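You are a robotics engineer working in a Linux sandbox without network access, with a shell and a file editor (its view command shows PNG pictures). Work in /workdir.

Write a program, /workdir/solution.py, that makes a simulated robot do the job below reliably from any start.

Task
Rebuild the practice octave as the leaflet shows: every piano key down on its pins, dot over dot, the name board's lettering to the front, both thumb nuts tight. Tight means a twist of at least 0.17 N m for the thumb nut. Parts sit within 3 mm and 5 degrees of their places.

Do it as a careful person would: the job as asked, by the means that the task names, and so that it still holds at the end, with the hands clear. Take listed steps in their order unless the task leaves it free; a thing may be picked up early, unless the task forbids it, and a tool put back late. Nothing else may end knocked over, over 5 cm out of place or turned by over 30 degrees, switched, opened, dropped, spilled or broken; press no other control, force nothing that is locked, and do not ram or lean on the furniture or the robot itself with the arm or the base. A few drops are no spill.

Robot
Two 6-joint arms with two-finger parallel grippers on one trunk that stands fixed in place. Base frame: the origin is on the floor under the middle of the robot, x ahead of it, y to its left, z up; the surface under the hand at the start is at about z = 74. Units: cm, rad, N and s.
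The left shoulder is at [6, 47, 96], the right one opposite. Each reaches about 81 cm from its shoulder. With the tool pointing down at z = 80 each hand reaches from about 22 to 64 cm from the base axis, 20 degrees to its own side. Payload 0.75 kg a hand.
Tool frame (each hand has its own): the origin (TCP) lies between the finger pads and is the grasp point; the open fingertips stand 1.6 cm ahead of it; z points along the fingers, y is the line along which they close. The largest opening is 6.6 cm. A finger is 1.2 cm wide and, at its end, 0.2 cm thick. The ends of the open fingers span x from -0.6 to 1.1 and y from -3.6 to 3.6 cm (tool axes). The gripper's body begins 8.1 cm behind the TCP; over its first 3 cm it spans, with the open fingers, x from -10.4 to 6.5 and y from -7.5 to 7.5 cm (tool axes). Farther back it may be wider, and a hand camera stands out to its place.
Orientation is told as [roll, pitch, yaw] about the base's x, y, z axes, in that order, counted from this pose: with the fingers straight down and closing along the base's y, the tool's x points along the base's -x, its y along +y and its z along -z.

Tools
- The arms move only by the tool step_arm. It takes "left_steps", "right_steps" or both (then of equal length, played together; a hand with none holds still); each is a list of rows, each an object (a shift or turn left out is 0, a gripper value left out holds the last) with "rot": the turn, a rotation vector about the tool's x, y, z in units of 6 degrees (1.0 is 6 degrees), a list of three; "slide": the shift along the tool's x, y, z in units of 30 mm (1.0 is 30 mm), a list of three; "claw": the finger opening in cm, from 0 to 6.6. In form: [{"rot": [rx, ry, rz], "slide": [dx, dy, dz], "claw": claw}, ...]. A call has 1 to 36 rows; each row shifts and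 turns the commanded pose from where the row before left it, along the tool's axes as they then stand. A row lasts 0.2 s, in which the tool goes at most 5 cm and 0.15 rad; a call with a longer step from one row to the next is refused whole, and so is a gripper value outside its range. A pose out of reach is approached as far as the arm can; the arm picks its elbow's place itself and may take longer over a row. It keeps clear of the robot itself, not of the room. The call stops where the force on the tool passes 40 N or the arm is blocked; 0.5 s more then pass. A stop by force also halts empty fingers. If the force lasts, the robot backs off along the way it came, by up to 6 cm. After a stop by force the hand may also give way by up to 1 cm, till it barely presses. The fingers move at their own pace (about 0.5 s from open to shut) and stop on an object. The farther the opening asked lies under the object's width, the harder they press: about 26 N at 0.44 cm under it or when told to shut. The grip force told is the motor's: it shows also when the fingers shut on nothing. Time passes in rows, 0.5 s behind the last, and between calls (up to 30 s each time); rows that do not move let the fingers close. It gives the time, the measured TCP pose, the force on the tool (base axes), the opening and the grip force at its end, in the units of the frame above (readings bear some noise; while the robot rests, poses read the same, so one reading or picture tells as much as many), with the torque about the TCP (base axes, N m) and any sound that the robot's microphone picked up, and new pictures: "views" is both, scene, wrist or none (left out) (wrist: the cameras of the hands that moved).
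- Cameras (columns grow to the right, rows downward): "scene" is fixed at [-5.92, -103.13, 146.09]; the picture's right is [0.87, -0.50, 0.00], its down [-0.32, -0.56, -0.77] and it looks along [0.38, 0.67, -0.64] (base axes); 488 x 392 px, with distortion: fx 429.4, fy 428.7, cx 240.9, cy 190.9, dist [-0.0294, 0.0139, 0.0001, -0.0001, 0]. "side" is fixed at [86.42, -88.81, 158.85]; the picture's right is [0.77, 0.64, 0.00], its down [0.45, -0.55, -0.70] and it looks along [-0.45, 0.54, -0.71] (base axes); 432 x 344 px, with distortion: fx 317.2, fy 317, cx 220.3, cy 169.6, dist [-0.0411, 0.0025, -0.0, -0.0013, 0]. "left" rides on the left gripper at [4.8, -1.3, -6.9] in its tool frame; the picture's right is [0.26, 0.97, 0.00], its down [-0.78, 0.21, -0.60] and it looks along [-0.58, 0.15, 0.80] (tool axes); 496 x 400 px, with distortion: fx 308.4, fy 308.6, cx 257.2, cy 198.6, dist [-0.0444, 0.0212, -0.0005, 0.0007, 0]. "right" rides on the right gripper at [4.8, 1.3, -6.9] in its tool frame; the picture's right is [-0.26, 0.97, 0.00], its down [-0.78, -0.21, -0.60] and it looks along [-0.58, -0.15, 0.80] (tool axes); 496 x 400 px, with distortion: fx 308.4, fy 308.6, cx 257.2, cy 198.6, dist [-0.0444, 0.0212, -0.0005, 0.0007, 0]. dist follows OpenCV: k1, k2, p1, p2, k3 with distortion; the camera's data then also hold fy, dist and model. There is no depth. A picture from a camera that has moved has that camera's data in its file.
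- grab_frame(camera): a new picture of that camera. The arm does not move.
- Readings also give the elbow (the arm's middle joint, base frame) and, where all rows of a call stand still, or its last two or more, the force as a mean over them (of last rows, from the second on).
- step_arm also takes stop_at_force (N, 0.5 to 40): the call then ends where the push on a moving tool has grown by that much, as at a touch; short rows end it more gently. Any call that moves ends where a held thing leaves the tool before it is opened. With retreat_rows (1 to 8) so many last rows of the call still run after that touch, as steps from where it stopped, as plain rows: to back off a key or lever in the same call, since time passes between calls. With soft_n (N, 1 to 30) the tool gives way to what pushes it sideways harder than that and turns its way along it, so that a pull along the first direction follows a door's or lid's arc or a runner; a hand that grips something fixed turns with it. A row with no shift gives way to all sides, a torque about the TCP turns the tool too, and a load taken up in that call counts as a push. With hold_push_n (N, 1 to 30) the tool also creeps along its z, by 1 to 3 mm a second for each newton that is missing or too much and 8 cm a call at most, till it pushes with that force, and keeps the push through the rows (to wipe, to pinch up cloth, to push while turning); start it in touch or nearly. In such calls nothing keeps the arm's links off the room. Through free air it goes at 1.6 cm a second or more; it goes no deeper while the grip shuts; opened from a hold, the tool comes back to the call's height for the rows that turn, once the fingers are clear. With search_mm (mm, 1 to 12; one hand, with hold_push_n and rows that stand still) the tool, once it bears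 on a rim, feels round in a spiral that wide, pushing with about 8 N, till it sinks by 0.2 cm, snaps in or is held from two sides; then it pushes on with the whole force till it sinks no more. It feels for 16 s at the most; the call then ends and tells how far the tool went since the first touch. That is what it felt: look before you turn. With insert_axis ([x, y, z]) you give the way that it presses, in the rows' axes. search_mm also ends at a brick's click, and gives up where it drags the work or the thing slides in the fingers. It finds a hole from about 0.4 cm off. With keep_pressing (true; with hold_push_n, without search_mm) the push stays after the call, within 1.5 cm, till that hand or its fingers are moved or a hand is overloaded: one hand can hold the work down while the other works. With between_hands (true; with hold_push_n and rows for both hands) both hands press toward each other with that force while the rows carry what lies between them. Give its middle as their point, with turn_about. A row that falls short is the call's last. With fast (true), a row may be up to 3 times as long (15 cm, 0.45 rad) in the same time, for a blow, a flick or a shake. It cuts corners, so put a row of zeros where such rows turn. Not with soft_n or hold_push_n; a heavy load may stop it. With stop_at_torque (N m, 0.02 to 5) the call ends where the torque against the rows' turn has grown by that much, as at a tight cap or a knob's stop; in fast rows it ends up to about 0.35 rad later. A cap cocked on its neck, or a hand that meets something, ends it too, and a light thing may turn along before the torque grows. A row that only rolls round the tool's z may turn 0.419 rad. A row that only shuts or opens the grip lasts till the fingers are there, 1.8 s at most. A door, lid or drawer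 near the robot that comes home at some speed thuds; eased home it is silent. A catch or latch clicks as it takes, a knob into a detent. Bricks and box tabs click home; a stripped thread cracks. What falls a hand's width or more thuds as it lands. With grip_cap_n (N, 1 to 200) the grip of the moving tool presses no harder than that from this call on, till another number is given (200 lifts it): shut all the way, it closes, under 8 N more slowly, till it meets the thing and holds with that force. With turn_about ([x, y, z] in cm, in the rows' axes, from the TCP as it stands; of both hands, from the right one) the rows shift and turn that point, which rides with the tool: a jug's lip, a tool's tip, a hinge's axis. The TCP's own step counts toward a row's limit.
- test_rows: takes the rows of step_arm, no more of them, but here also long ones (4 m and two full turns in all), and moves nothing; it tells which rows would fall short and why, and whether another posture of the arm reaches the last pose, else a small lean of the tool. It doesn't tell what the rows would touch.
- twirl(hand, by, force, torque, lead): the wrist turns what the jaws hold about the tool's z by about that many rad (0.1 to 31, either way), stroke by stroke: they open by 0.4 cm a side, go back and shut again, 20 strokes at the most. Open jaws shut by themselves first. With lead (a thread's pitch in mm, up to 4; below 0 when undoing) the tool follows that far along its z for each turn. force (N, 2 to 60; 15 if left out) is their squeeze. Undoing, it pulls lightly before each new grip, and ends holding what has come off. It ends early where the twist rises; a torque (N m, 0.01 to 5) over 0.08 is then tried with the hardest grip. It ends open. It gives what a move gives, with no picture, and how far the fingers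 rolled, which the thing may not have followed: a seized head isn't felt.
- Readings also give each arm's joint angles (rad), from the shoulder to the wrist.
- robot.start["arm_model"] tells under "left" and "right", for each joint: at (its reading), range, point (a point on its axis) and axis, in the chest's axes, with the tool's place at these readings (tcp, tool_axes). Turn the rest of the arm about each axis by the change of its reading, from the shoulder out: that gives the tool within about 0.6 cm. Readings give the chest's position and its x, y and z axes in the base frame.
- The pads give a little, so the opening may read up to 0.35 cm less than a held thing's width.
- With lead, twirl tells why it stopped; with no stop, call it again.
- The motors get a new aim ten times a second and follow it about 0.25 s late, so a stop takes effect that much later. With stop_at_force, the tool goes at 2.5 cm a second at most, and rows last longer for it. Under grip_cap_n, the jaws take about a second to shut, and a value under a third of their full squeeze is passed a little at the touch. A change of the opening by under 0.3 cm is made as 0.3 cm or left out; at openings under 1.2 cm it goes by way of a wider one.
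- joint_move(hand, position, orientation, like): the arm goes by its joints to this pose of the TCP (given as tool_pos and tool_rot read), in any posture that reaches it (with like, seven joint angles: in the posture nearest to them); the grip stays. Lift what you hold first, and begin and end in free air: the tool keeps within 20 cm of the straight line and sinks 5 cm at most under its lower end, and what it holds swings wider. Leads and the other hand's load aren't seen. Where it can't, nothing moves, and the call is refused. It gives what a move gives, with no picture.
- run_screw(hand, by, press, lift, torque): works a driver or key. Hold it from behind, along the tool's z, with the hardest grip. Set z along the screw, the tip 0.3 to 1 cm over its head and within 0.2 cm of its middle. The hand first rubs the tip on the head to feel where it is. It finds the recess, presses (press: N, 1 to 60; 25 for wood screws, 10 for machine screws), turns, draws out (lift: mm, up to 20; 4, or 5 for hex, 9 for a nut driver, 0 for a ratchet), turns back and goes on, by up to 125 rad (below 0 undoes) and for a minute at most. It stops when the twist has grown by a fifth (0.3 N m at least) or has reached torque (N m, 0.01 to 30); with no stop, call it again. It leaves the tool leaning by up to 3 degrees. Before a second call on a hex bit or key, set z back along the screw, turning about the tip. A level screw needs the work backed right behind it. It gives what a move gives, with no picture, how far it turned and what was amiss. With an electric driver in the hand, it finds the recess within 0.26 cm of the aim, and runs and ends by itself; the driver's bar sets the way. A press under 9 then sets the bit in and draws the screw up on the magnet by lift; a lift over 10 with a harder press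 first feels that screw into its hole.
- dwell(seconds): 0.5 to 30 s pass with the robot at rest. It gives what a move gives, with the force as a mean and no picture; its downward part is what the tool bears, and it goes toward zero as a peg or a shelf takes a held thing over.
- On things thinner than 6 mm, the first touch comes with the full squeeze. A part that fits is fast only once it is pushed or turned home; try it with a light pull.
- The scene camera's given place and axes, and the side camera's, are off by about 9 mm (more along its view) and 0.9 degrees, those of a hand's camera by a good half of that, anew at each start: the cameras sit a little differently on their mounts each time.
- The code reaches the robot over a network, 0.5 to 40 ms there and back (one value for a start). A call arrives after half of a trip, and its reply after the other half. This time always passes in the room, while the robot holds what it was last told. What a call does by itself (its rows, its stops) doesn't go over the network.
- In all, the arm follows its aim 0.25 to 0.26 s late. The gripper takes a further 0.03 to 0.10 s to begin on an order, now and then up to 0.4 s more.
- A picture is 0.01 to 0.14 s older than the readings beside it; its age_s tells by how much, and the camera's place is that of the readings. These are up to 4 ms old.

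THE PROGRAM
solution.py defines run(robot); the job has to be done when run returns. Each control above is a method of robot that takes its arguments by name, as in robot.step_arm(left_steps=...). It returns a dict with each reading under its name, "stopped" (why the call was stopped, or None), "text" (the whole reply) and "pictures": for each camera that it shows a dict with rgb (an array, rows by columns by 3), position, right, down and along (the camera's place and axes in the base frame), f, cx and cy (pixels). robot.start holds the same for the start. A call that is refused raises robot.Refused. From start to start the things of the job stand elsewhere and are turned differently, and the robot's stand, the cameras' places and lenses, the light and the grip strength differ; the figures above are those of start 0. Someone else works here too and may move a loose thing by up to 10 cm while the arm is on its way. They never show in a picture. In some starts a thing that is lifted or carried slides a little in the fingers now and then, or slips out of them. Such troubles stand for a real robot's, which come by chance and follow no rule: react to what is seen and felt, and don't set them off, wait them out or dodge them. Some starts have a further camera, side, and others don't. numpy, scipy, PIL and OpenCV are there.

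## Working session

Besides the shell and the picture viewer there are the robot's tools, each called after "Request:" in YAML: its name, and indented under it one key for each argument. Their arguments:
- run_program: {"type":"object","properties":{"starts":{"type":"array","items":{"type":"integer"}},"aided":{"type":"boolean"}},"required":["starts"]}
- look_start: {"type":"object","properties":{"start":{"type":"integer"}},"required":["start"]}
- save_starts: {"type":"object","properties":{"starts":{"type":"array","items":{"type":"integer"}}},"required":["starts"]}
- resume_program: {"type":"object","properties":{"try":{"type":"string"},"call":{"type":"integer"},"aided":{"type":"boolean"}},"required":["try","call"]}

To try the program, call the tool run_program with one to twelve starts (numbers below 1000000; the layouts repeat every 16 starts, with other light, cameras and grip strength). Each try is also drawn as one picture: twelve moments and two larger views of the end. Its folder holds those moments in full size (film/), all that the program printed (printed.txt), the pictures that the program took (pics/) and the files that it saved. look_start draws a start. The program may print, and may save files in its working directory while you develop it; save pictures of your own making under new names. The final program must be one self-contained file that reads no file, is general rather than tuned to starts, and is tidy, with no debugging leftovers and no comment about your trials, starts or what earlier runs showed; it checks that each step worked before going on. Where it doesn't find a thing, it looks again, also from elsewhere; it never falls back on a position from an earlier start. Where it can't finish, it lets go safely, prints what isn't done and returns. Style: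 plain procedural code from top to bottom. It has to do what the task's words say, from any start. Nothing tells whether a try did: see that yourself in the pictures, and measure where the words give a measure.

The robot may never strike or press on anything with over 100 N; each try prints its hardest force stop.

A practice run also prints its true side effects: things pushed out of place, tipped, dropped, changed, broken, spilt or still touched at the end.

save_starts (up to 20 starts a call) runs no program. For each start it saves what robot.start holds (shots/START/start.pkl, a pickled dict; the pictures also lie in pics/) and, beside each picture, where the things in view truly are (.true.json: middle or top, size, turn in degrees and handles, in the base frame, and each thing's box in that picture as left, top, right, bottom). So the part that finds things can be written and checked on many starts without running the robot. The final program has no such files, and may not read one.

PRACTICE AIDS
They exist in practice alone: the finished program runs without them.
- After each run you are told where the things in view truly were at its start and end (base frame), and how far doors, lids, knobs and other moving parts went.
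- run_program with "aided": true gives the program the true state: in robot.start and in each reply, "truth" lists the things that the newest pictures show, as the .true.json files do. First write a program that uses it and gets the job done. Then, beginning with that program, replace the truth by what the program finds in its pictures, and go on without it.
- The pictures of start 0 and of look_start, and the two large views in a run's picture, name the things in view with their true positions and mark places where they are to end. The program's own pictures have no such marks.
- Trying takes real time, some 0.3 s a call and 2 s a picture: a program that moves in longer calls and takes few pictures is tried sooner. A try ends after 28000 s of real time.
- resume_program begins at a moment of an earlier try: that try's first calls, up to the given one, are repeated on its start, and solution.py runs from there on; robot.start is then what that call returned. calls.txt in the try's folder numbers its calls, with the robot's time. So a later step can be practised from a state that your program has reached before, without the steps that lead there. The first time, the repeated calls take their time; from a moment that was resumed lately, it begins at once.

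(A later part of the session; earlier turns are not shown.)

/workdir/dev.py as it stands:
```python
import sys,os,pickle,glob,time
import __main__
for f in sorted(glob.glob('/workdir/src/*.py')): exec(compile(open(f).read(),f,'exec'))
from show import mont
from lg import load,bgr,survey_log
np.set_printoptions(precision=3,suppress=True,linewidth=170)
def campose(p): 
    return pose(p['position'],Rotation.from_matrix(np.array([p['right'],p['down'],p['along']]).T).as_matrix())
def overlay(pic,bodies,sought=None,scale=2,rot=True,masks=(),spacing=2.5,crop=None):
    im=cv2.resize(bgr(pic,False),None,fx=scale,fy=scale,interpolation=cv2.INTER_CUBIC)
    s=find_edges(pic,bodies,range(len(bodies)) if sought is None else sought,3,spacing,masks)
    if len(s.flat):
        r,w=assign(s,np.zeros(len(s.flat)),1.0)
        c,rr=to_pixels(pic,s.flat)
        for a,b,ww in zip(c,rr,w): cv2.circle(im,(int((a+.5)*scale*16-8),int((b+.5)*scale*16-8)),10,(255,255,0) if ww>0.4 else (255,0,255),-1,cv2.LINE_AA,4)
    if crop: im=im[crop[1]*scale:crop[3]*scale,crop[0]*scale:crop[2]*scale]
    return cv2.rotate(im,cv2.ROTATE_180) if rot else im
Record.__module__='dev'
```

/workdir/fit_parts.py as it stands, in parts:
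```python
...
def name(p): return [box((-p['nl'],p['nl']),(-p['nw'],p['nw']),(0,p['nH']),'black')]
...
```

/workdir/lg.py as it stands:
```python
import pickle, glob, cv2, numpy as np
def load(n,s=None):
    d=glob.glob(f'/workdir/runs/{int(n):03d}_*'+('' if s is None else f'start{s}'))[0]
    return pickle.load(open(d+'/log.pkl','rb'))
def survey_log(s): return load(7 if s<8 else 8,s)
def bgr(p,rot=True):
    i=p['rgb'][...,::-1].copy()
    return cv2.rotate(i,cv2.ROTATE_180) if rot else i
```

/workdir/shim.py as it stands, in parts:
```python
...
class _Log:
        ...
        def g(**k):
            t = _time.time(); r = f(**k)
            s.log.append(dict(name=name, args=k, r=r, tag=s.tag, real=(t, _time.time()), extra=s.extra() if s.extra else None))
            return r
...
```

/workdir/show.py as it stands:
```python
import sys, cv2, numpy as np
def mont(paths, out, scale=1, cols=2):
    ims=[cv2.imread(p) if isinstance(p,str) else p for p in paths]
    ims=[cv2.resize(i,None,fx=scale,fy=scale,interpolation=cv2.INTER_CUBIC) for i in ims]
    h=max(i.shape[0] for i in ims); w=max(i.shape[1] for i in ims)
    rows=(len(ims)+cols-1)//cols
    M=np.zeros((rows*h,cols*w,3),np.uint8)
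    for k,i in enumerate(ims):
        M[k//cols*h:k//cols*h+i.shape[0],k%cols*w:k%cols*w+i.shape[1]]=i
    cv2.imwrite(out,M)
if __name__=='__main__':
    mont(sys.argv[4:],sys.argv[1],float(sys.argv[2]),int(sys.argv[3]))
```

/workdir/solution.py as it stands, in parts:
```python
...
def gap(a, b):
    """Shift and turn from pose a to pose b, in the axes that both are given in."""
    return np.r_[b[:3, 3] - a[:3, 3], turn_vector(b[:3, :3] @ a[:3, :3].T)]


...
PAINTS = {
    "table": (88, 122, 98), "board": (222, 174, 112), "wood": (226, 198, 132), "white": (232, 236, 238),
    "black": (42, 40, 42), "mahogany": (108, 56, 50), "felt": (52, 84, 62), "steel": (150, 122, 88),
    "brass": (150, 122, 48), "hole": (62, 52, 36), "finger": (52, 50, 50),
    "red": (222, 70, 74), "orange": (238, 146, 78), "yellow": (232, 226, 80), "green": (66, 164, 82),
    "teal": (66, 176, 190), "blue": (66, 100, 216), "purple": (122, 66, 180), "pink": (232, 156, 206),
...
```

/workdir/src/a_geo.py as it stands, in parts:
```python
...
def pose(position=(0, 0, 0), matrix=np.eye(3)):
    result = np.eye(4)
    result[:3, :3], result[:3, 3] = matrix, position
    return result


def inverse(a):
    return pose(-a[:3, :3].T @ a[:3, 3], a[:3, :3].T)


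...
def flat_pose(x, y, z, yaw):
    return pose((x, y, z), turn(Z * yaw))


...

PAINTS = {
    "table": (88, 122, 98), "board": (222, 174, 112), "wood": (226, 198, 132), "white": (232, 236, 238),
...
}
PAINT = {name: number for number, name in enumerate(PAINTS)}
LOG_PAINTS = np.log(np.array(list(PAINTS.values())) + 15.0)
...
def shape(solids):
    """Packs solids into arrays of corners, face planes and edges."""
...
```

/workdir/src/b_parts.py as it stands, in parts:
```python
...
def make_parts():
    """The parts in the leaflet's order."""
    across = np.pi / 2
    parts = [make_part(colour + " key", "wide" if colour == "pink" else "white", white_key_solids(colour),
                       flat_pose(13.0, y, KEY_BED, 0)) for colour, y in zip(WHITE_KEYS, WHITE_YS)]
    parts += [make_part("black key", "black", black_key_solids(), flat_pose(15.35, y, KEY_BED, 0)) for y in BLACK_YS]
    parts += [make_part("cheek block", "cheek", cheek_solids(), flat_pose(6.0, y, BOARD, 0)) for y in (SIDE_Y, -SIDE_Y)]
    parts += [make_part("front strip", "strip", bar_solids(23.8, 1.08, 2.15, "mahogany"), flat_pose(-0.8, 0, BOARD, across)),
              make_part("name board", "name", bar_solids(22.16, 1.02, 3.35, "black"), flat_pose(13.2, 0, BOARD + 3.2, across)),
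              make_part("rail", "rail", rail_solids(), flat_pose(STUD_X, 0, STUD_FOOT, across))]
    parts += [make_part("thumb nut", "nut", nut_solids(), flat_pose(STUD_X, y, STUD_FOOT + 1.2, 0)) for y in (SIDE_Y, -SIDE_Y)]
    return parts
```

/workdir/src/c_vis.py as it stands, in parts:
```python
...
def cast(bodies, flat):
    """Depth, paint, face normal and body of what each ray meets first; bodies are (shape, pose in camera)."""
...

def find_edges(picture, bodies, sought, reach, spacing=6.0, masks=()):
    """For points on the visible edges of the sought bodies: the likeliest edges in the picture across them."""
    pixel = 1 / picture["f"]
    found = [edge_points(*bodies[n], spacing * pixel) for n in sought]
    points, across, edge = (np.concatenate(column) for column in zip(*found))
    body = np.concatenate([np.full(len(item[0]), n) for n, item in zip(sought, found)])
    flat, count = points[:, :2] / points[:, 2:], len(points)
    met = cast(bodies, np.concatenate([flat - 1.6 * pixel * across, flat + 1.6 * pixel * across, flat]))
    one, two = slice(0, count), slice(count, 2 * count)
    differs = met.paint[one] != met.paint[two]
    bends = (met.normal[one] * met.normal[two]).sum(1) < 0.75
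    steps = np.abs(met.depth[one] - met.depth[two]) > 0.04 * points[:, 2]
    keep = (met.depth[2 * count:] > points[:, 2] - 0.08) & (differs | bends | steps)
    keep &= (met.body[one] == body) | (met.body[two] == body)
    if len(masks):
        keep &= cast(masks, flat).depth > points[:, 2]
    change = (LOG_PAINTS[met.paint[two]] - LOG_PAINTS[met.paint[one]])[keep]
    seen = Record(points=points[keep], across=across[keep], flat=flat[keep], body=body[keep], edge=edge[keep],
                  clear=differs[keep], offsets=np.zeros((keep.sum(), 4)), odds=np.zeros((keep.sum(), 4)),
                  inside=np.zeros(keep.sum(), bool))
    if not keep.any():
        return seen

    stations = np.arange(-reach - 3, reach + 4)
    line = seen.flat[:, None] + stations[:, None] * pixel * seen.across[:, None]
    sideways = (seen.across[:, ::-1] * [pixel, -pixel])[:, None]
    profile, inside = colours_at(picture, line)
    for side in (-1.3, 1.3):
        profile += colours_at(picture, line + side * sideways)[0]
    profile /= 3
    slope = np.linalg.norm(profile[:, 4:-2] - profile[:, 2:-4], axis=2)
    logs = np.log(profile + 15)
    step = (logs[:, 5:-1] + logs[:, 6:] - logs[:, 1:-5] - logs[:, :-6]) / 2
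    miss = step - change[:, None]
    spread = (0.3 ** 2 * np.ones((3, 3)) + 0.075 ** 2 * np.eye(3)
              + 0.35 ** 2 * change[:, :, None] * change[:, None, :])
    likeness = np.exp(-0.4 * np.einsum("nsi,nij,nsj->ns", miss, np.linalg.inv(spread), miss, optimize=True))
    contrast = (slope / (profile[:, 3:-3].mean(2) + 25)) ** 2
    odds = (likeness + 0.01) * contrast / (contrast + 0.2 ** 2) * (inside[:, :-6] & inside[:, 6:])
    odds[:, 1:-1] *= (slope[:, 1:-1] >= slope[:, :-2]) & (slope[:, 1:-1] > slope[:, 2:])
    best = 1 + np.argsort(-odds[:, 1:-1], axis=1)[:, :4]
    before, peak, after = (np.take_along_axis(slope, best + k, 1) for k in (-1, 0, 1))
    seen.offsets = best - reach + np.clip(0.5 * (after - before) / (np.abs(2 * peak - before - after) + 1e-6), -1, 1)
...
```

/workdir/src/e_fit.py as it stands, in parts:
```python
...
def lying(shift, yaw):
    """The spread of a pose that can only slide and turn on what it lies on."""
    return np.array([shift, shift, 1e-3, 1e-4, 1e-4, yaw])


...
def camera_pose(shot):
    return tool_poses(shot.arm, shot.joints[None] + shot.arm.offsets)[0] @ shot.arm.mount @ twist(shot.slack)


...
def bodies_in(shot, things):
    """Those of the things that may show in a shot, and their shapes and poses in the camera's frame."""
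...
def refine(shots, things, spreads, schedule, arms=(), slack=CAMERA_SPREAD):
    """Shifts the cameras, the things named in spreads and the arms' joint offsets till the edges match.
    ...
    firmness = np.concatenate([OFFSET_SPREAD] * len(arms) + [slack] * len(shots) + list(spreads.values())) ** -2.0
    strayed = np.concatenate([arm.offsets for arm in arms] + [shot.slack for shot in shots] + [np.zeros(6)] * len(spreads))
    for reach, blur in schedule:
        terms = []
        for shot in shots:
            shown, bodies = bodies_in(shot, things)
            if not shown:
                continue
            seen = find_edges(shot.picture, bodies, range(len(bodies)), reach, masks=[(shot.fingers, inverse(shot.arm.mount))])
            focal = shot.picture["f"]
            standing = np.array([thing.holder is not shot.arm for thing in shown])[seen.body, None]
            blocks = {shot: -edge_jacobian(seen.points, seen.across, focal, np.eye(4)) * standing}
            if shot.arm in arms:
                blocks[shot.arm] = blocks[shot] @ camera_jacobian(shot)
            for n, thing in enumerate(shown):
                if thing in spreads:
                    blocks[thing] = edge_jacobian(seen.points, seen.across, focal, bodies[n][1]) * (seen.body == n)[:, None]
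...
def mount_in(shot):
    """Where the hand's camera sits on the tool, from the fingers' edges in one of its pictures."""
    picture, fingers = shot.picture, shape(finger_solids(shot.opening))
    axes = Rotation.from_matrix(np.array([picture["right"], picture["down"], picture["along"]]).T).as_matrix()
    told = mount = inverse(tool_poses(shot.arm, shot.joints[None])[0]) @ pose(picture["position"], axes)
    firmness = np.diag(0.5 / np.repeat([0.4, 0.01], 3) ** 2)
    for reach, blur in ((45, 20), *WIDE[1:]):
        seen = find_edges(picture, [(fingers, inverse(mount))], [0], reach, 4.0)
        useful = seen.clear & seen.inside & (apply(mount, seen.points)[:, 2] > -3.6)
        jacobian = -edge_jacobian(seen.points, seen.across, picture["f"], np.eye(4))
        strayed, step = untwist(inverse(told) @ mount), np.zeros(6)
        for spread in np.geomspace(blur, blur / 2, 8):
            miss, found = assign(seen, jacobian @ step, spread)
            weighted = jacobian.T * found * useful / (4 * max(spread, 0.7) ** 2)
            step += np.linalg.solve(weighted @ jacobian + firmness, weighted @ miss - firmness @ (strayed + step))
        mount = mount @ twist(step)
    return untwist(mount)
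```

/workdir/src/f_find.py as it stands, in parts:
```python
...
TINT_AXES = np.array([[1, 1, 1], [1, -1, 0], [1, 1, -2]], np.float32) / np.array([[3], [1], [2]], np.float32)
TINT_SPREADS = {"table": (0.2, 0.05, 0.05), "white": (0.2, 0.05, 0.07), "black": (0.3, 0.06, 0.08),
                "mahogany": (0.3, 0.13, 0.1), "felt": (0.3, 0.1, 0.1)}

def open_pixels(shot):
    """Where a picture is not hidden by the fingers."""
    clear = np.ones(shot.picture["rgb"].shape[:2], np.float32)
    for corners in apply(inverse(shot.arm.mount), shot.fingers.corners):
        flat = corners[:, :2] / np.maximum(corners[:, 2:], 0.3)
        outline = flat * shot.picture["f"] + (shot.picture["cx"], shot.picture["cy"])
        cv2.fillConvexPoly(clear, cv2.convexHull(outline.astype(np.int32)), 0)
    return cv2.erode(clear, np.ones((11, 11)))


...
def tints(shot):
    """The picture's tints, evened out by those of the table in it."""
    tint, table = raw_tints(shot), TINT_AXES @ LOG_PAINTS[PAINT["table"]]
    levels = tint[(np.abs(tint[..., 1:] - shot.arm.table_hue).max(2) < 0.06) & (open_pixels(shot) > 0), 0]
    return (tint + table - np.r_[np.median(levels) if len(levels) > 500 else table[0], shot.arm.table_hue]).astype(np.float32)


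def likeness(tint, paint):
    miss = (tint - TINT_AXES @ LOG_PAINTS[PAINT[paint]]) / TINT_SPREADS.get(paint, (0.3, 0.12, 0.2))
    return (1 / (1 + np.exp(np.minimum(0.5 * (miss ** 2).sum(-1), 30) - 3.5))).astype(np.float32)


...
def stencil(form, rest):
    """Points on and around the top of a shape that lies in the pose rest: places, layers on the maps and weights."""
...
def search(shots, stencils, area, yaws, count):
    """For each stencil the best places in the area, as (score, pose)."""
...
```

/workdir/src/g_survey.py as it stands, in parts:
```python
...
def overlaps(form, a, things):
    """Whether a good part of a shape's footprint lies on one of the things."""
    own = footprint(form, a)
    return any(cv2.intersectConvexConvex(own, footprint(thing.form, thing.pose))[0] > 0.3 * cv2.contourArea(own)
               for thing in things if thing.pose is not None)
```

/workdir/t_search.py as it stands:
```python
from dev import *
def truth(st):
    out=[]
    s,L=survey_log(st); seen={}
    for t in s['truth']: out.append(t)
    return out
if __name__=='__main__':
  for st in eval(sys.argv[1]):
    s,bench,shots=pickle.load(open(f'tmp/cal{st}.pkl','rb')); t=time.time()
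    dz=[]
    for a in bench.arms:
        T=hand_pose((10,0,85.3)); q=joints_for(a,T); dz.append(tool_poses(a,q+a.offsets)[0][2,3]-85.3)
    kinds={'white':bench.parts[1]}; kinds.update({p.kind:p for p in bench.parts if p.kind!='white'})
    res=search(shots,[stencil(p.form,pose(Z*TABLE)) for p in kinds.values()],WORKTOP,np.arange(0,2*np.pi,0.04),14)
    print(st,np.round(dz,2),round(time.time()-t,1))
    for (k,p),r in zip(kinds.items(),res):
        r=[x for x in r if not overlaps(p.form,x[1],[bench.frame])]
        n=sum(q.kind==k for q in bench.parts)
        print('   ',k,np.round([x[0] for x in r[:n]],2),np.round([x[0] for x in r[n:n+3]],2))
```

```bash
cd /workdir; cat > t_col.py <<'E'
from dev import *
import json
def seed_truth(st,bench):
    s,L=survey_log(st); T=s['truth']; left=list(T)
    for p in bench.parts:
        nm={'white':p.name.split()[0]+' dot piano key','wide':'pink dot piano key','black':'black piano key','cheek':'cheek block','strip':'front strip','name':'name board'}.get(p.kind)
        for t in left:
            if t['name']==nm:
                left.remove(t); p.pose=flat_pose(*t['centre'][:2],74,np.radians(t['yaw']+90)); p.true=p.pose.copy(); break
def unproject(pic,step=2):
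    h,w=pic['rgb'].shape[:2]; v,u=np.mgrid[0:h:step,0:w:step]
    return cv2.undistortPoints(np.stack([u,v],-1).reshape(-1,1,2).astype(np.float64),np.array([[pic['f'],0,pic['cx']],[0,pic['fy'],pic['cy']],[0,0,1]]),np.array(pic['dist']))[:,0],u.shape
if __name__=='__main__':
  out=[]
  for st in eval(sys.argv[1]):
    s,bench,shots=pickle.load(open(f'tmp/cal{st}.pkl','rb')); seed_truth(st,bench)
    todo=[p for p in bench.parts if p.kind in('rail','nut','name') and p.pose is None]
    res=search(shots,[stencil(p.form,pose(Z*TABLE)) for p in todo],((18,80),(-84,50)),np.arange(0,np.pi,0.04),14)
    for p,r in zip(todo,res):
        c=[a for sc,a in r if not overlaps(p.form,a,[bench.frame]+bench.parts)]
        if c: p.pose=c[0]
    P=[p for p in bench.parts if p.pose is not None]; things=[bench.frame]+P
    q=refine(shots,things,{t:lying(1,.1) for t in things},WIDE[3:]+FINE,bench.arms)
    print(st,' '.join(f'{p.kind[:2]}{q[p].share:.2f}' for p in things))
    E=np.array([gap(p.true,p.pose)[[0,1,5]] for p in P if hasattr(p,'true')]); print('   err',E.mean(0),E.std(0),abs(E).max(0))
    pickle.dump((s,bench,shots),open(f'tmp/true{st}.pkl','wb'))
    for x in shots:
        flat,shp=unproject(x.picture); shown,bodies=bodies_in(x,things)
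        if not shown: continue
        m=[cast(bodies,f) for f in np.array_split(flat,8)]; paint=np.concatenate([k.paint for k in m]); nz=np.concatenate([k.normal for k in m])@camera_pose(x)[2,:3]; body=np.concatenate([k.body for k in m])
        C=camera_pose(x); d=np.c_[flat,np.ones(len(flat))]@C[:3,:3].T; g=C[:3,3]+d*((74-C[2,3])/d[:,2])[:,None]
        lab=(paint*2+(nz>.8)+100*np.array([['frame','white','wide','black','cheek','strip','name','rail','nut'].index(t.kind) for t in shown]+[0])[body]).astype(np.float32); lab[(body<0)&~((g[:,0]>25)&(g[:,0]<60)&(g[:,1]>-70)&(g[:,1]<35)&(d[:,2]<0))]=-1
        lab=lab.reshape(shp); k=np.ones((2,2)); ok=(cv2.erode(lab,np.ones((3,3)))==cv2.dilate(lab,np.ones((3,3))))&(open_pixels(x)[::2,::2]>0)&(lab>=0)
        ti=tints(x)[::2,::2]
        for l in np.unique(lab[ok]):
            v=ti[ok&(lab==l)]
            if len(v)>5: out.append((st,x.arm.side,int(l),v[np.random.randint(len(v),size=min(len(v),60))]))
  pickle.dump(out,open(sys.argv[2],'wb'))
E
export OMP_NUM_THREADS=1; (python t_col.py "range(8)" tmp/c1.pkl > tmp/o1 2>&1 &  python t_col.py "range(8,16)" tmp/c2.pkl > tmp/o2 2>&1; wait); cat tmp/o1 tmp/o2
cat > t_col2.py <<'E'
from dev import *
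D=pickle.load(open('tmp/c1.pkl','rb'))+pickle.load(open('tmp/c2.pkl','rb'))
K=['frame','white','wide','black','cheek','strip','name','rail','nut']
for l in sorted({d[2] for d in D}):
    v=np.concatenate([d[3] for d in D if d[2]==l]); m=np.median(v,0); lo,hi=np.percentile(v,[5,95],0)
    p=list(PAINTS)[l%100//2]
    if len(v)>300: print(K[l//100],p,'top' if l%2 else 'side',len(v),'rgb',(np.exp(np.linalg.solve(TINT_AXES,m))-15).round(0),PAINTS[p],'lo',(lo-m).round(2),'hi',(hi-m).round(2))
E
python t_col2.py
```

```text
0 fr0.55 wh0.54 wh0.53 wh0.62 wh0.54 wh0.62 wh0.63 wh0.54 wi0.63 bl0.52 bl0.50 bl0.47 bl0.56 bl0.56 ch0.60 ch0.73 st0.02 na0.56 ra0.59 nu0.54 nu0.53
   err [ 0.108 -0.005 -0.002] [0.174 0.15  0.009] [0.506 0.3   0.026]
1 fr0.62 wh0.49 wh0.59 wh0.63 wh0.45 wh0.53 wh0.51 wh0.51 wi0.53 bl0.58 bl0.52 bl0.48 bl0.60 bl0.60 ch0.62 ch0.63 st0.01 na0.69 ra0.60 nu0.54 nu0.45
   err [-0.233 -0.21  -0.   ] [0.087 0.127 0.007] [0.449 0.352 0.013]
2 fr0.63 wh0.44 wh0.52 wh0.51 wh0.44 wh0.56 wh0.59 wh0.53 wi0.53 bl0.51 bl0.43 bl0.51 bl0.55 bl0.52 ch0.60 ch0.51 st0.01 na0.19 ra0.70 nu0.48 nu0.43
   err [-0.376 -0.26  -0.   ] [0.118 0.119 0.006] [0.655 0.428 0.011]
3 fr0.63 wh0.48 wh0.53 wh0.54 wh0.46 wh0.52 wh0.62 wh0.59 wi0.56 bl0.58 bl0.47 bl0.48 bl0.57 bl0.59 ch0.42 ch0.54 st0.01 na0.74 ra0.66 nu0.50 nu0.54
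   err [-0.11  -0.121 -0.003] [0.104 0.098 0.008] [0.325 0.288 0.023]
4 fr0.63 wh0.51 wh0.54 wh0.60 wh0.53 wh0.62 wh0.68 wh0.51 wi0.59 bl0.62 bl0.59 bl0.54 bl0.56 bl0.49 ch0.37 ch0.58 st0.02 na0.06 ra0.63 nu0.49 nu0.51
   err [-0.    -0.438 -0.005] [0.233 0.187 0.008] [0.38  0.643 0.026]
5 fr0.63 wh0.55 wh0.52 wh0.56 wh0.41 wh0.57 wh0.65 wh0.49 wi0.56 bl0.50 bl0.38 bl0.56 bl0.60 bl0.57 ch0.54 ch0.58 st0.02 na0.74 ra0.61 nu0.45 nu0.46
   err [ 0.025  0.071 -0.003] [0.069 0.226 0.008] [0.137 0.715 0.016]
6 fr0.64 wh0.57 wh0.47 wh0.57 wh0.43 wh0.58 wh0.63 wh0.52 wi0.59 bl0.55 bl0.44 bl0.55 bl0.58 bl0.60 ch0.49 ch0.56 st0.03 na0.84 ra0.58 nu0.53 nu0.53
   err [-0.143 -0.429 -0.012] [0.389 0.288 0.004] [0.724 0.795 0.022]
7 fr0.66 wh0.53 wh0.43 wh0.63 wh0.45 wh0.60 wh0.58 wh0.53 wi0.62 bl0.60 bl0.46 bl0.48 bl0.66 bl0.59 ch0.62 ch0.55 st0.03 na0.71 ra0.61 nu0.53 nu0.50
   err [-0.13   0.159  0.009] [0.262 0.181 0.004] [0.416 0.425 0.015]
8 fr0.63 wh0.48 wh0.46 wh0.48 wh0.44 wh0.58 wh0.55 wh0.47 wi0.54 bl0.58 bl0.46 bl0.48 bl0.61 bl0.60 ch0.45 ch0.56 st0.06 na0.09 ra0.64 nu0.46 nu0.40
   err [ 0.079 -0.162 -0.001] [0.133 0.129 0.009] [0.286 0.346 0.029]
9 fr0.64 wh0.61 wh0.65 wh0.59 wh0.48 wh0.58 wh0.70 wh0.52 wi0.61 bl0.53 bl0.49 bl0.50 bl0.64 bl0.55 ch0.58 ch0.60 st0.01 na0.73 ra0.60 nu0.51 nu0.48
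   err [-0.059  0.052  0.005] [0.109 0.156 0.009] [0.216 0.366 0.029]
10 fr0.64 wh0.59 wh0.53 wh0.58 wh0.48 wh0.62 wh0.58 wh0.58 wi0.56 bl0.57 bl0.50 bl0.47 bl0.64 bl0.63 ch0.55 ch0.52 st0.03 na0.65 ra0.61 nu0.46 nu0.56
   err [ 0.071 -0.117  0.004] [0.106 0.118 0.014] [0.21  0.339 0.056]
11 fr0.65 wh0.53 wh0.58 wh0.62 wh0.51 wh0.48 wh0.66 wh0.54 wi0.55 bl0.55 bl0.56 bl0.55 bl0.66 bl0.57 ch0.56 ch0.49 st0.02 na0.75 ra0.67 nu0.42 nu0.43
   err [-0.468  0.132  0.002] [0.195 0.108 0.008] [0.709 0.264 0.022]
12 fr0.60 wh0.57 wh0.51 wh0.53 wh0.39 wh0.57 wh0.61 wh0.47 wi0.59 bl0.54 bl0.44 bl0.53 bl0.49 bl0.65 ch0.45 ch0.50 st0.01 na0.02 ra0.57 nu0.46 nu0.47
   err [0.289 0.115 0.007] [0.157 0.123 0.009] [0.511 0.367 0.036]
13 fr0.61 wh0.57 wh0.54 wh0.54 wh0.43 wh0.58 wh0.48 wh0.40 wi0.56 bl0.52 bl0.47 bl0.51 bl0.55 bl0.60 ch0.64 ch0.43 st0.07 na0.70 ra0.62 nu0.47 nu0.45
   err [-0.654 -0.431 -0.012] [0.37  0.154 0.004] [1.173 0.694 0.02 ]
14 fr0.62 wh0.56 wh0.39 wh0.54 wh0.43 wh0.57 wh0.62 wh0.50 wi0.55 bl0.50 bl0.53 bl0.48 bl0.68 bl0.56 ch0.37 ch0.65 st0.01 na0.16 ra0.55 nu0.45 nu0.45
   err [-0.147  0.023  0.004] [0.154 0.17  0.013] [0.342 0.493 0.042]
15 fr0.61 wh0.53 wh0.52 wh0.53 wh0.41 wh0.55 wh0.66 wh0.41 wi0.56 bl0.60 bl0.46 bl0.57 bl0.56 bl0.56 ch0.59 ch0.68 st0.02 na0.73 ra0.58 nu0.50 nu0.52
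   err [-0.201 -0.116 -0.007] [0.22  0.107 0.004] [0.475 0.283 0.016]
frame table side 17280 rgb [ 85. 116.  94.] (88, 122, 98) lo [-0.31 -0.04 -0.02] hi [0.14 0.08 0.02]
frame board side 7936 rgb [96. 88. 60.] (222, 174, 112) lo [-0.22 -0.05 -0.09] hi [0.16 0.07 0.09]
frame board top 12802 rgb [183. 171. 115.] (222, 174, 112) lo [-0.36 -0.05 -0.07] hi [0.17 0.03 0.05]
frame mahogany side 12199 rgb [73. 60. 47.] (108, 56, 50) lo [-0.21 -0.11 -0.12] hi [0.26 0.08 0.1 ]
frame mahogany top 9657 rgb [95. 76. 64.] (108, 56, 50) lo [-0.23 -0.16 -0.17] hi [0.33 0.09 0.09]
frame felt top 9670 rgb [ 74. 107.  83.] (52, 84, 62) lo [-0.22 -0.07 -0.02] hi [0.19 0.05 0.03]
frame steel side 1174 rgb [107. 101.  71.] (150, 122, 88) lo [-0.23 -0.07 -0.08] hi [0.21 0.03 0.08]
frame brass side 902 rgb [151. 144.  77.] (150, 122, 48) lo [-0.37 -0.12 -0.18] hi [0.36 0.04 0.11]
frame red top 3436 rgb [202.  88.  79.] (222, 70, 74) lo [-0.14 -0.18 -0.1 ] hi [0.18 0.07 0.05]
frame orange top 3326 rgb [222. 159.  79.] (238, 146, 78) lo [-0.13 -0.16 -0.2 ] hi [0.1  0.09 0.13]
frame yellow top 3153 rgb [221. 252.  88.] (232, 226, 80) lo [-0.1  -0.07 -0.25] hi [0.1  0.08 0.2 ]
frame green top 3065 rgb [ 80. 179.  93.] (66, 164, 82) lo [-0.1  -0.06 -0.05] hi [0.17 0.12 0.03]
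frame teal top 2973 rgb [ 72. 190. 187.] (66, 176, 190) lo [-0.12 -0.08 -0.05] hi [0.16 0.18 0.1 ]
frame blue top 2829 rgb [ 74. 121. 224.] (66, 100, 216) lo [-0.12 -0.04 -0.05] hi [0.2  0.1  0.19]
frame purple top 2509 rgb [121.  91. 181.] (122, 66, 180) lo [-0.14 -0.11 -0.04] hi [0.19 0.04 0.11]
frame pink top 2287 rgb [222. 175. 210.] (232, 156, 206) lo [-0.14 -0.19 -0.07] hi [0.1  0.11 0.05]
white wood side 16400 rgb [102. 103.  73.] (226, 198, 132) lo [-0.38 -0.04 -0.1 ] hi [0.29 0.03 0.06]
white wood top 14764 rgb [197. 201. 138.] (226, 198, 132) lo [-0.2  -0.05 -0.05] hi [0.13 0.03 0.04]
white white top 12693 rgb [220. 263. 245.] (232, 236, 238) lo [-0.17 -0.04 -0.09] hi [0.1  0.03 0.08]
white red top 1220 rgb [202. 148. 139.] (222, 70, 74) lo [-0.43 -0.29 -0.17] hi [0.31 0.4  0.24]
white orange top 892 rgb [182. 134.  78.] (238, 146, 78) lo [-0.31 -0.2  -0.2 ] hi [0.22 0.08 0.14]
white yellow top 876 rgb [184. 199.  77.] (232, 226, 80) lo [-0.4  -0.07 -0.28] hi [0.23 0.06 0.27]
white green top 1657 rgb [119. 195. 135.] (66, 164, 82) lo [-0.32 -0.22 -0.14] hi [0.43 0.2  0.12]
white teal top 742 rgb [127. 207. 202.] (66, 176, 190) lo [-0.24 -0.24 -0.12] hi [0.2  0.13 0.07]
white blue top 726 rgb [130. 173. 231.] (66, 100, 216) lo [-0.34 -0.11 -0.31] hi [0.31 0.07 0.29]
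white purple top 1203 rgb [161. 168. 206.] (122, 66, 180) lo [-0.9  -0.11 -0.24] hi [0.3  0.23 0.13]
wide wood side 8032 rgb [113. 113.  79.] (226, 198, 132) lo [-0.32 -0.03 -0.07] hi [0.23 0.02 0.05]
wide wood top 7298 rgb [196. 199. 135.] (226, 198, 132) lo [-0.19 -0.04 -0.04] hi [0.14 0.03 0.04]
wide white top 5474 rgb [222. 266. 248.] (232, 236, 238) lo [-0.19 -0.03 -0.1 ] hi [0.14 0.03 0.08]
wide pink top 972 rgb [199. 159. 189.] (232, 156, 206) lo [-0.34 -0.16 -0.06] hi [0.15 0.1  0.04]
black wood side 11302 rgb [89. 88. 63.] (226, 198, 132) lo [-0.29 -0.04 -0.1 ] hi [0.25 0.03 0.06]
black wood top 14391 rgb [192. 194. 132.] (226, 198, 132) lo [-0.22 -0.04 -0.05] hi [0.13 0.03 0.04]
black black side 10303 rgb [45. 49. 45.] (42, 40, 42) lo [-0.13 -0.05 -0.04] hi [0.15 0.04 0.05]
black black top 10145 rgb [63. 71. 67.] (42, 40, 42) lo [-0.17 -0.04 -0.04] hi [0.5  0.03 0.03]
cheek mahogany side 8855 rgb [66. 57. 47.] (108, 56, 50) lo [-0.16 -0.15 -0.1 ] hi [0.16 0.12 0.1 ]
cheek mahogany top 7345 rgb [104.  82.  68.] (108, 56, 50) lo [-0.13 -0.11 -0.1 ] hi [0.22 0.06 0.06]
strip mahogany side 2747 rgb [ 82. 112.  90.] (108, 56, 50) lo [-0.53 -0.05 -0.03] hi [0.18 0.38 0.19]
strip mahogany top 3491 rgb [ 85. 114.  93.] (108, 56, 50) lo [-0.58 -0.06 -0.03] hi [0.54 0.37 0.3 ]
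name black side 4794 rgb [46. 51. 46.] (42, 40, 42) lo [-0.15 -0.16 -0.04] hi [0.48 0.08 0.2 ]
name black top 2756 rgb [59. 66. 60.] (42, 40, 42) lo [-0.18 -0.06 -0.11] hi [0.27 0.19 0.15]
rail board side 2184 rgb [96. 90. 62.] (222, 174, 112) lo [-0.13 -0.03 -0.05] hi [0.12 0.03 0.06]
rail board top 6081 rgb [180. 168. 108.] (222, 174, 112) lo [-0.12 -0.02 -0.04] hi [0.12 0.03 0.04]
nut brass side 1471 rgb [60. 66. 43.] (150, 122, 48) lo [-0.09 -0.04 -0.07] hi [0.09 0.05 0.09]
nut brass top 1449 rgb [143. 136.  74.] (150, 122, 48) lo [-0.24 -0.04 -0.06] hi [0.22 0.04 0.12]
```

```bash
cd /workdir; python - <<'E'
import re
p='/workdir/src/a_geo.py'; s=open(p).read()
i=s.index('PAINTS = {'); j=s.index('PAINT = {')
s=s[:i]+'''PAINTS = {  # of faces that look up
    "table": (86, 118, 95), "board": (182, 170, 113), "wood": (195, 198, 135), "white": (220, 263, 245),
    "black": (62, 70, 65), "mahogany": (101, 80, 67), "felt": (74, 107, 83), "steel": (195, 185, 135),
    "brass": (143, 136, 74), "hole": (62, 60, 42), "finger": (58, 62, 60), "shelf": (72, 82, 82),
    "red": (202, 88, 79), "orange": (222, 159, 79), "yellow": (221, 252, 88), "green": (80, 179, 93),
    "teal": (72, 190, 187), "blue": (74, 121, 224), "purple": (121, 91, 181), "pink": (222, 175, 210),
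}
'''+s[j:]
open(p,'w').write(s)
p='/workdir/src/c_vis.py'; s=open(p).read()
s=s.replace("def find_edges(picture, bodies, sought, reach, spacing=6.0, masks=()):","def find_edges(picture, bodies, sought, reach, up, spacing=6.0, masks=()):")
s=s.replace('''    differs = met.paint[one] != met.paint[two]
    bends = (met.normal[one] * met.normal[two]).sum(1) < 0.75
''','''    paints = LOG_PAINTS[met.paint]
    aslant = np.where(met.body < 0, 0, 1 - np.clip(met.normal @ up, 0, 1))
    paints -= (0.29 * aslant * (paints.mean(1) - 3.3))[:, None]
    change = paints[two] - paints[one]
    differs = np.abs(change).max(1) > 0.2
    bends = (met.normal[one] * met.normal[two]).sum(1) < 0.75
''')
s=s.replace("    change = (LOG_PAINTS[met.paint[two]] - LOG_PAINTS[met.paint[one]])[keep]\n","    change = change[keep]\n")
s=s.replace("(0.3 ** 2 * np.ones((3, 3)) + 0.075 ** 2 * np.eye(3)","(0.22 ** 2 * np.ones((3, 3)) + 0.06 ** 2 * np.eye(3)")
open(p,'w').write(s)
p='/workdir/src/e_fit.py'; s=open(p).read()
s=s.replace("seen = find_edges(shot.picture, bodies, range(len(bodies)), reach, masks=[(shot.fingers, inverse(shot.arm.mount))])","""seen = find_edges(shot.picture, bodies, range(len(bodies)), reach, camera_pose(shot)[2, :3],
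                              masks=[(shot.fingers, inverse(shot.arm.mount))])""")
s=s.replace("[0], reach, 4.0)","[0], reach, picture_up, 4.0)").replace("picture_up","axes[2]")
s=s.replace("useful = seen.clear & seen.inside & (apply","useful = seen.outline & seen.inside & (apply")
open(p,'w').write(s)
p='/workdir/src/c_vis.py'; s=open(p).read()
s=s.replace("clear=differs[keep], offsets","clear=differs[keep], outline=(met.body[one] != met.body[two])[keep], offsets")
open(p,'w').write(s)
p='/workdir/src/f_find.py'; s=open(p).read()
i=s.index('TINT_SPREADS = {'); j=s.index('def open_pixels')
s=s[:i]+'''TINT_SPREADS = {"table": (0.2, 0.04, 0.03), "white": (0.13, 0.04, 0.06), "black": (0.2, 0.035, 0.035),
                "mahogany": (0.2, 0.08, 0.06), "felt": (0.2, 0.05, 0.04), "wood": (0.14, 0.035, 0.05),
                "board": (0.17, 0.035, 0.05), "brass": (0.2, 0.04, 0.07)}


'''+s[j:]
s=s.replace("TINT_SPREADS.get(paint, (0.3, 0.12, 0.2))","TINT_SPREADS.get(paint, (0.2, 0.12, 0.14))")
open(p,'w').write(s)
p='/workdir/dev.py'; s=open(p).read()
s=s.replace("sought,3,spacing,masks)","sought,3,up,spacing,masks)").replace("spacing=2.5,crop=None)","spacing=2.5,crop=None,up=np.array([0,0,-1.]))")
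s+='''
def shot_overlay(shot,things,scale=2,**k):
    shown,bodies=bodies_in(shot,things)
    if not shown: return cv2.resize(bgr(shot.picture),None,fx=scale,fy=scale)
    return overlay(shot.picture,bodies,scale=scale,masks=[(shot.fingers,inverse(shot.arm.mount))],up=camera_pose(shot)[2,:3],**k)
'''
open(p,'w').write(s)
E
sed -i "s/np.radians(t\['yaw'\]+90)); p.true/np.radians(t['yaw']+(0 if p.kind in('strip','name') else 90))); p.true/" t_col.py
export OMP_NUM_THREADS=1; (python t_search.py "0,1,2" > tmp/o1 2>&1 &  python t_search.py "12,13,14" > tmp/o2 2>&1; wait); cat tmp/o1 tmp/o2
```

```text
0 [-0.    0.04] 5.8
    white [0.85 0.82 0.81 0.81 0.79 0.77 0.67] [0.58 0.57 0.56]
    wide [0.71] [0.7  0.7  0.69]
    black [0.86 0.86 0.84 0.76 0.73] [0.65 0.63 0.62]
    cheek [0.84 0.81] [0.7  0.63 0.61]
    strip [0.8] [0.58 0.57 0.56]
    name [0.65] [0.63 0.61 0.61]
    rail [0.94] [0.66 0.66]
    nut [0.9  0.87] [0.59 0.58 0.54]
1 [-0.28  0.03] 5.4
    white [0.9  0.86 0.84 0.81 0.8  0.8  0.78] [0.66 0.61 0.59]
    wide [0.8] [0.72 0.71 0.7 ]
    black [0.9  0.87 0.84 0.79 0.79] [0.65 0.64 0.63]
    cheek [0.8  0.79] [0.64 0.64 0.63]
    strip [0.74] [0.57 0.55 0.53]
    name [0.71] [0.63 0.61 0.6 ]
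    rail [0.77] []
    nut [0.91 0.88] [0.61 0.58 0.57]
2 [-0.26 -0.03] 5.5
    white [0.88 0.88 0.87 0.87 0.86 0.85 0.82] [0.81 0.6  0.6 ]
    wide [0.86] [0.74 0.74 0.73]
    black [0.9  0.87 0.83 0.82 0.81] [0.68 0.68 0.67]
    cheek [0.8  0.79] [0.72 0.71 0.71]
    strip [0.76] [0.57 0.56 0.55]
    name [0.8] [0.73 0.72 0.72]
    rail [0.91] [0.64]
    nut [0.91 0.84] [0.59 0.57 0.56]
12 [-0.16 -0.21] 5.6
    white [0.89 0.88 0.87 0.84 0.8  0.79 0.75] [0.72 0.6  0.58]
    wide [0.89] [0.73 0.72 0.71]
    black [0.92 0.9  0.88 0.87 0.85] [0.67 0.67 0.66]
    cheek [0.81 0.81] [0.74 0.63 0.62]
    strip [0.87] [0.63 0.63 0.55]
    name [0.81] [0.73 0.71 0.66]
    rail [0.94] [0.68 0.66]
    nut [0.82 0.8 ] [0.59 0.57 0.55]
13 [-0.29 -0.32] 5.8
    white [0.85 0.85 0.84 0.82 0.82 0.81 0.8 ] [0.78 0.6  0.58]
    wide [0.85] [0.73 0.71 0.7 ]
    black [0.86 0.85 0.85 0.83 0.81] [0.68 0.67 0.66]
    cheek [0.81 0.77] [0.68 0.67 0.67]
    strip [0.79] [0.59 0.58 0.57]
    name [0.78] [0.75 0.74 0.74]
    rail [0.78] []
    nut [0.86 0.8 ] [0.66 0.6  0.58]
14 [-0.09  0.17] 5.7
    white [0.9  0.88 0.87 0.86 0.86 0.85 0.84] [0.8  0.6  0.59]
    wide [0.88] [0.74 0.74 0.73]
    black [0.9  0.86 0.84 0.75 0.71] [0.68 0.67 0.66]
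    cheek [0.84 0.76] [0.7  0.67 0.64]
    strip [0.71] [0.57 0.54 0.53]
    name [0.78] [0.73 0.72 0.72]
    rail [0.91] [0.66 0.65]
    nut [0.89 0.87] [0.6  0.59 0.57]
```

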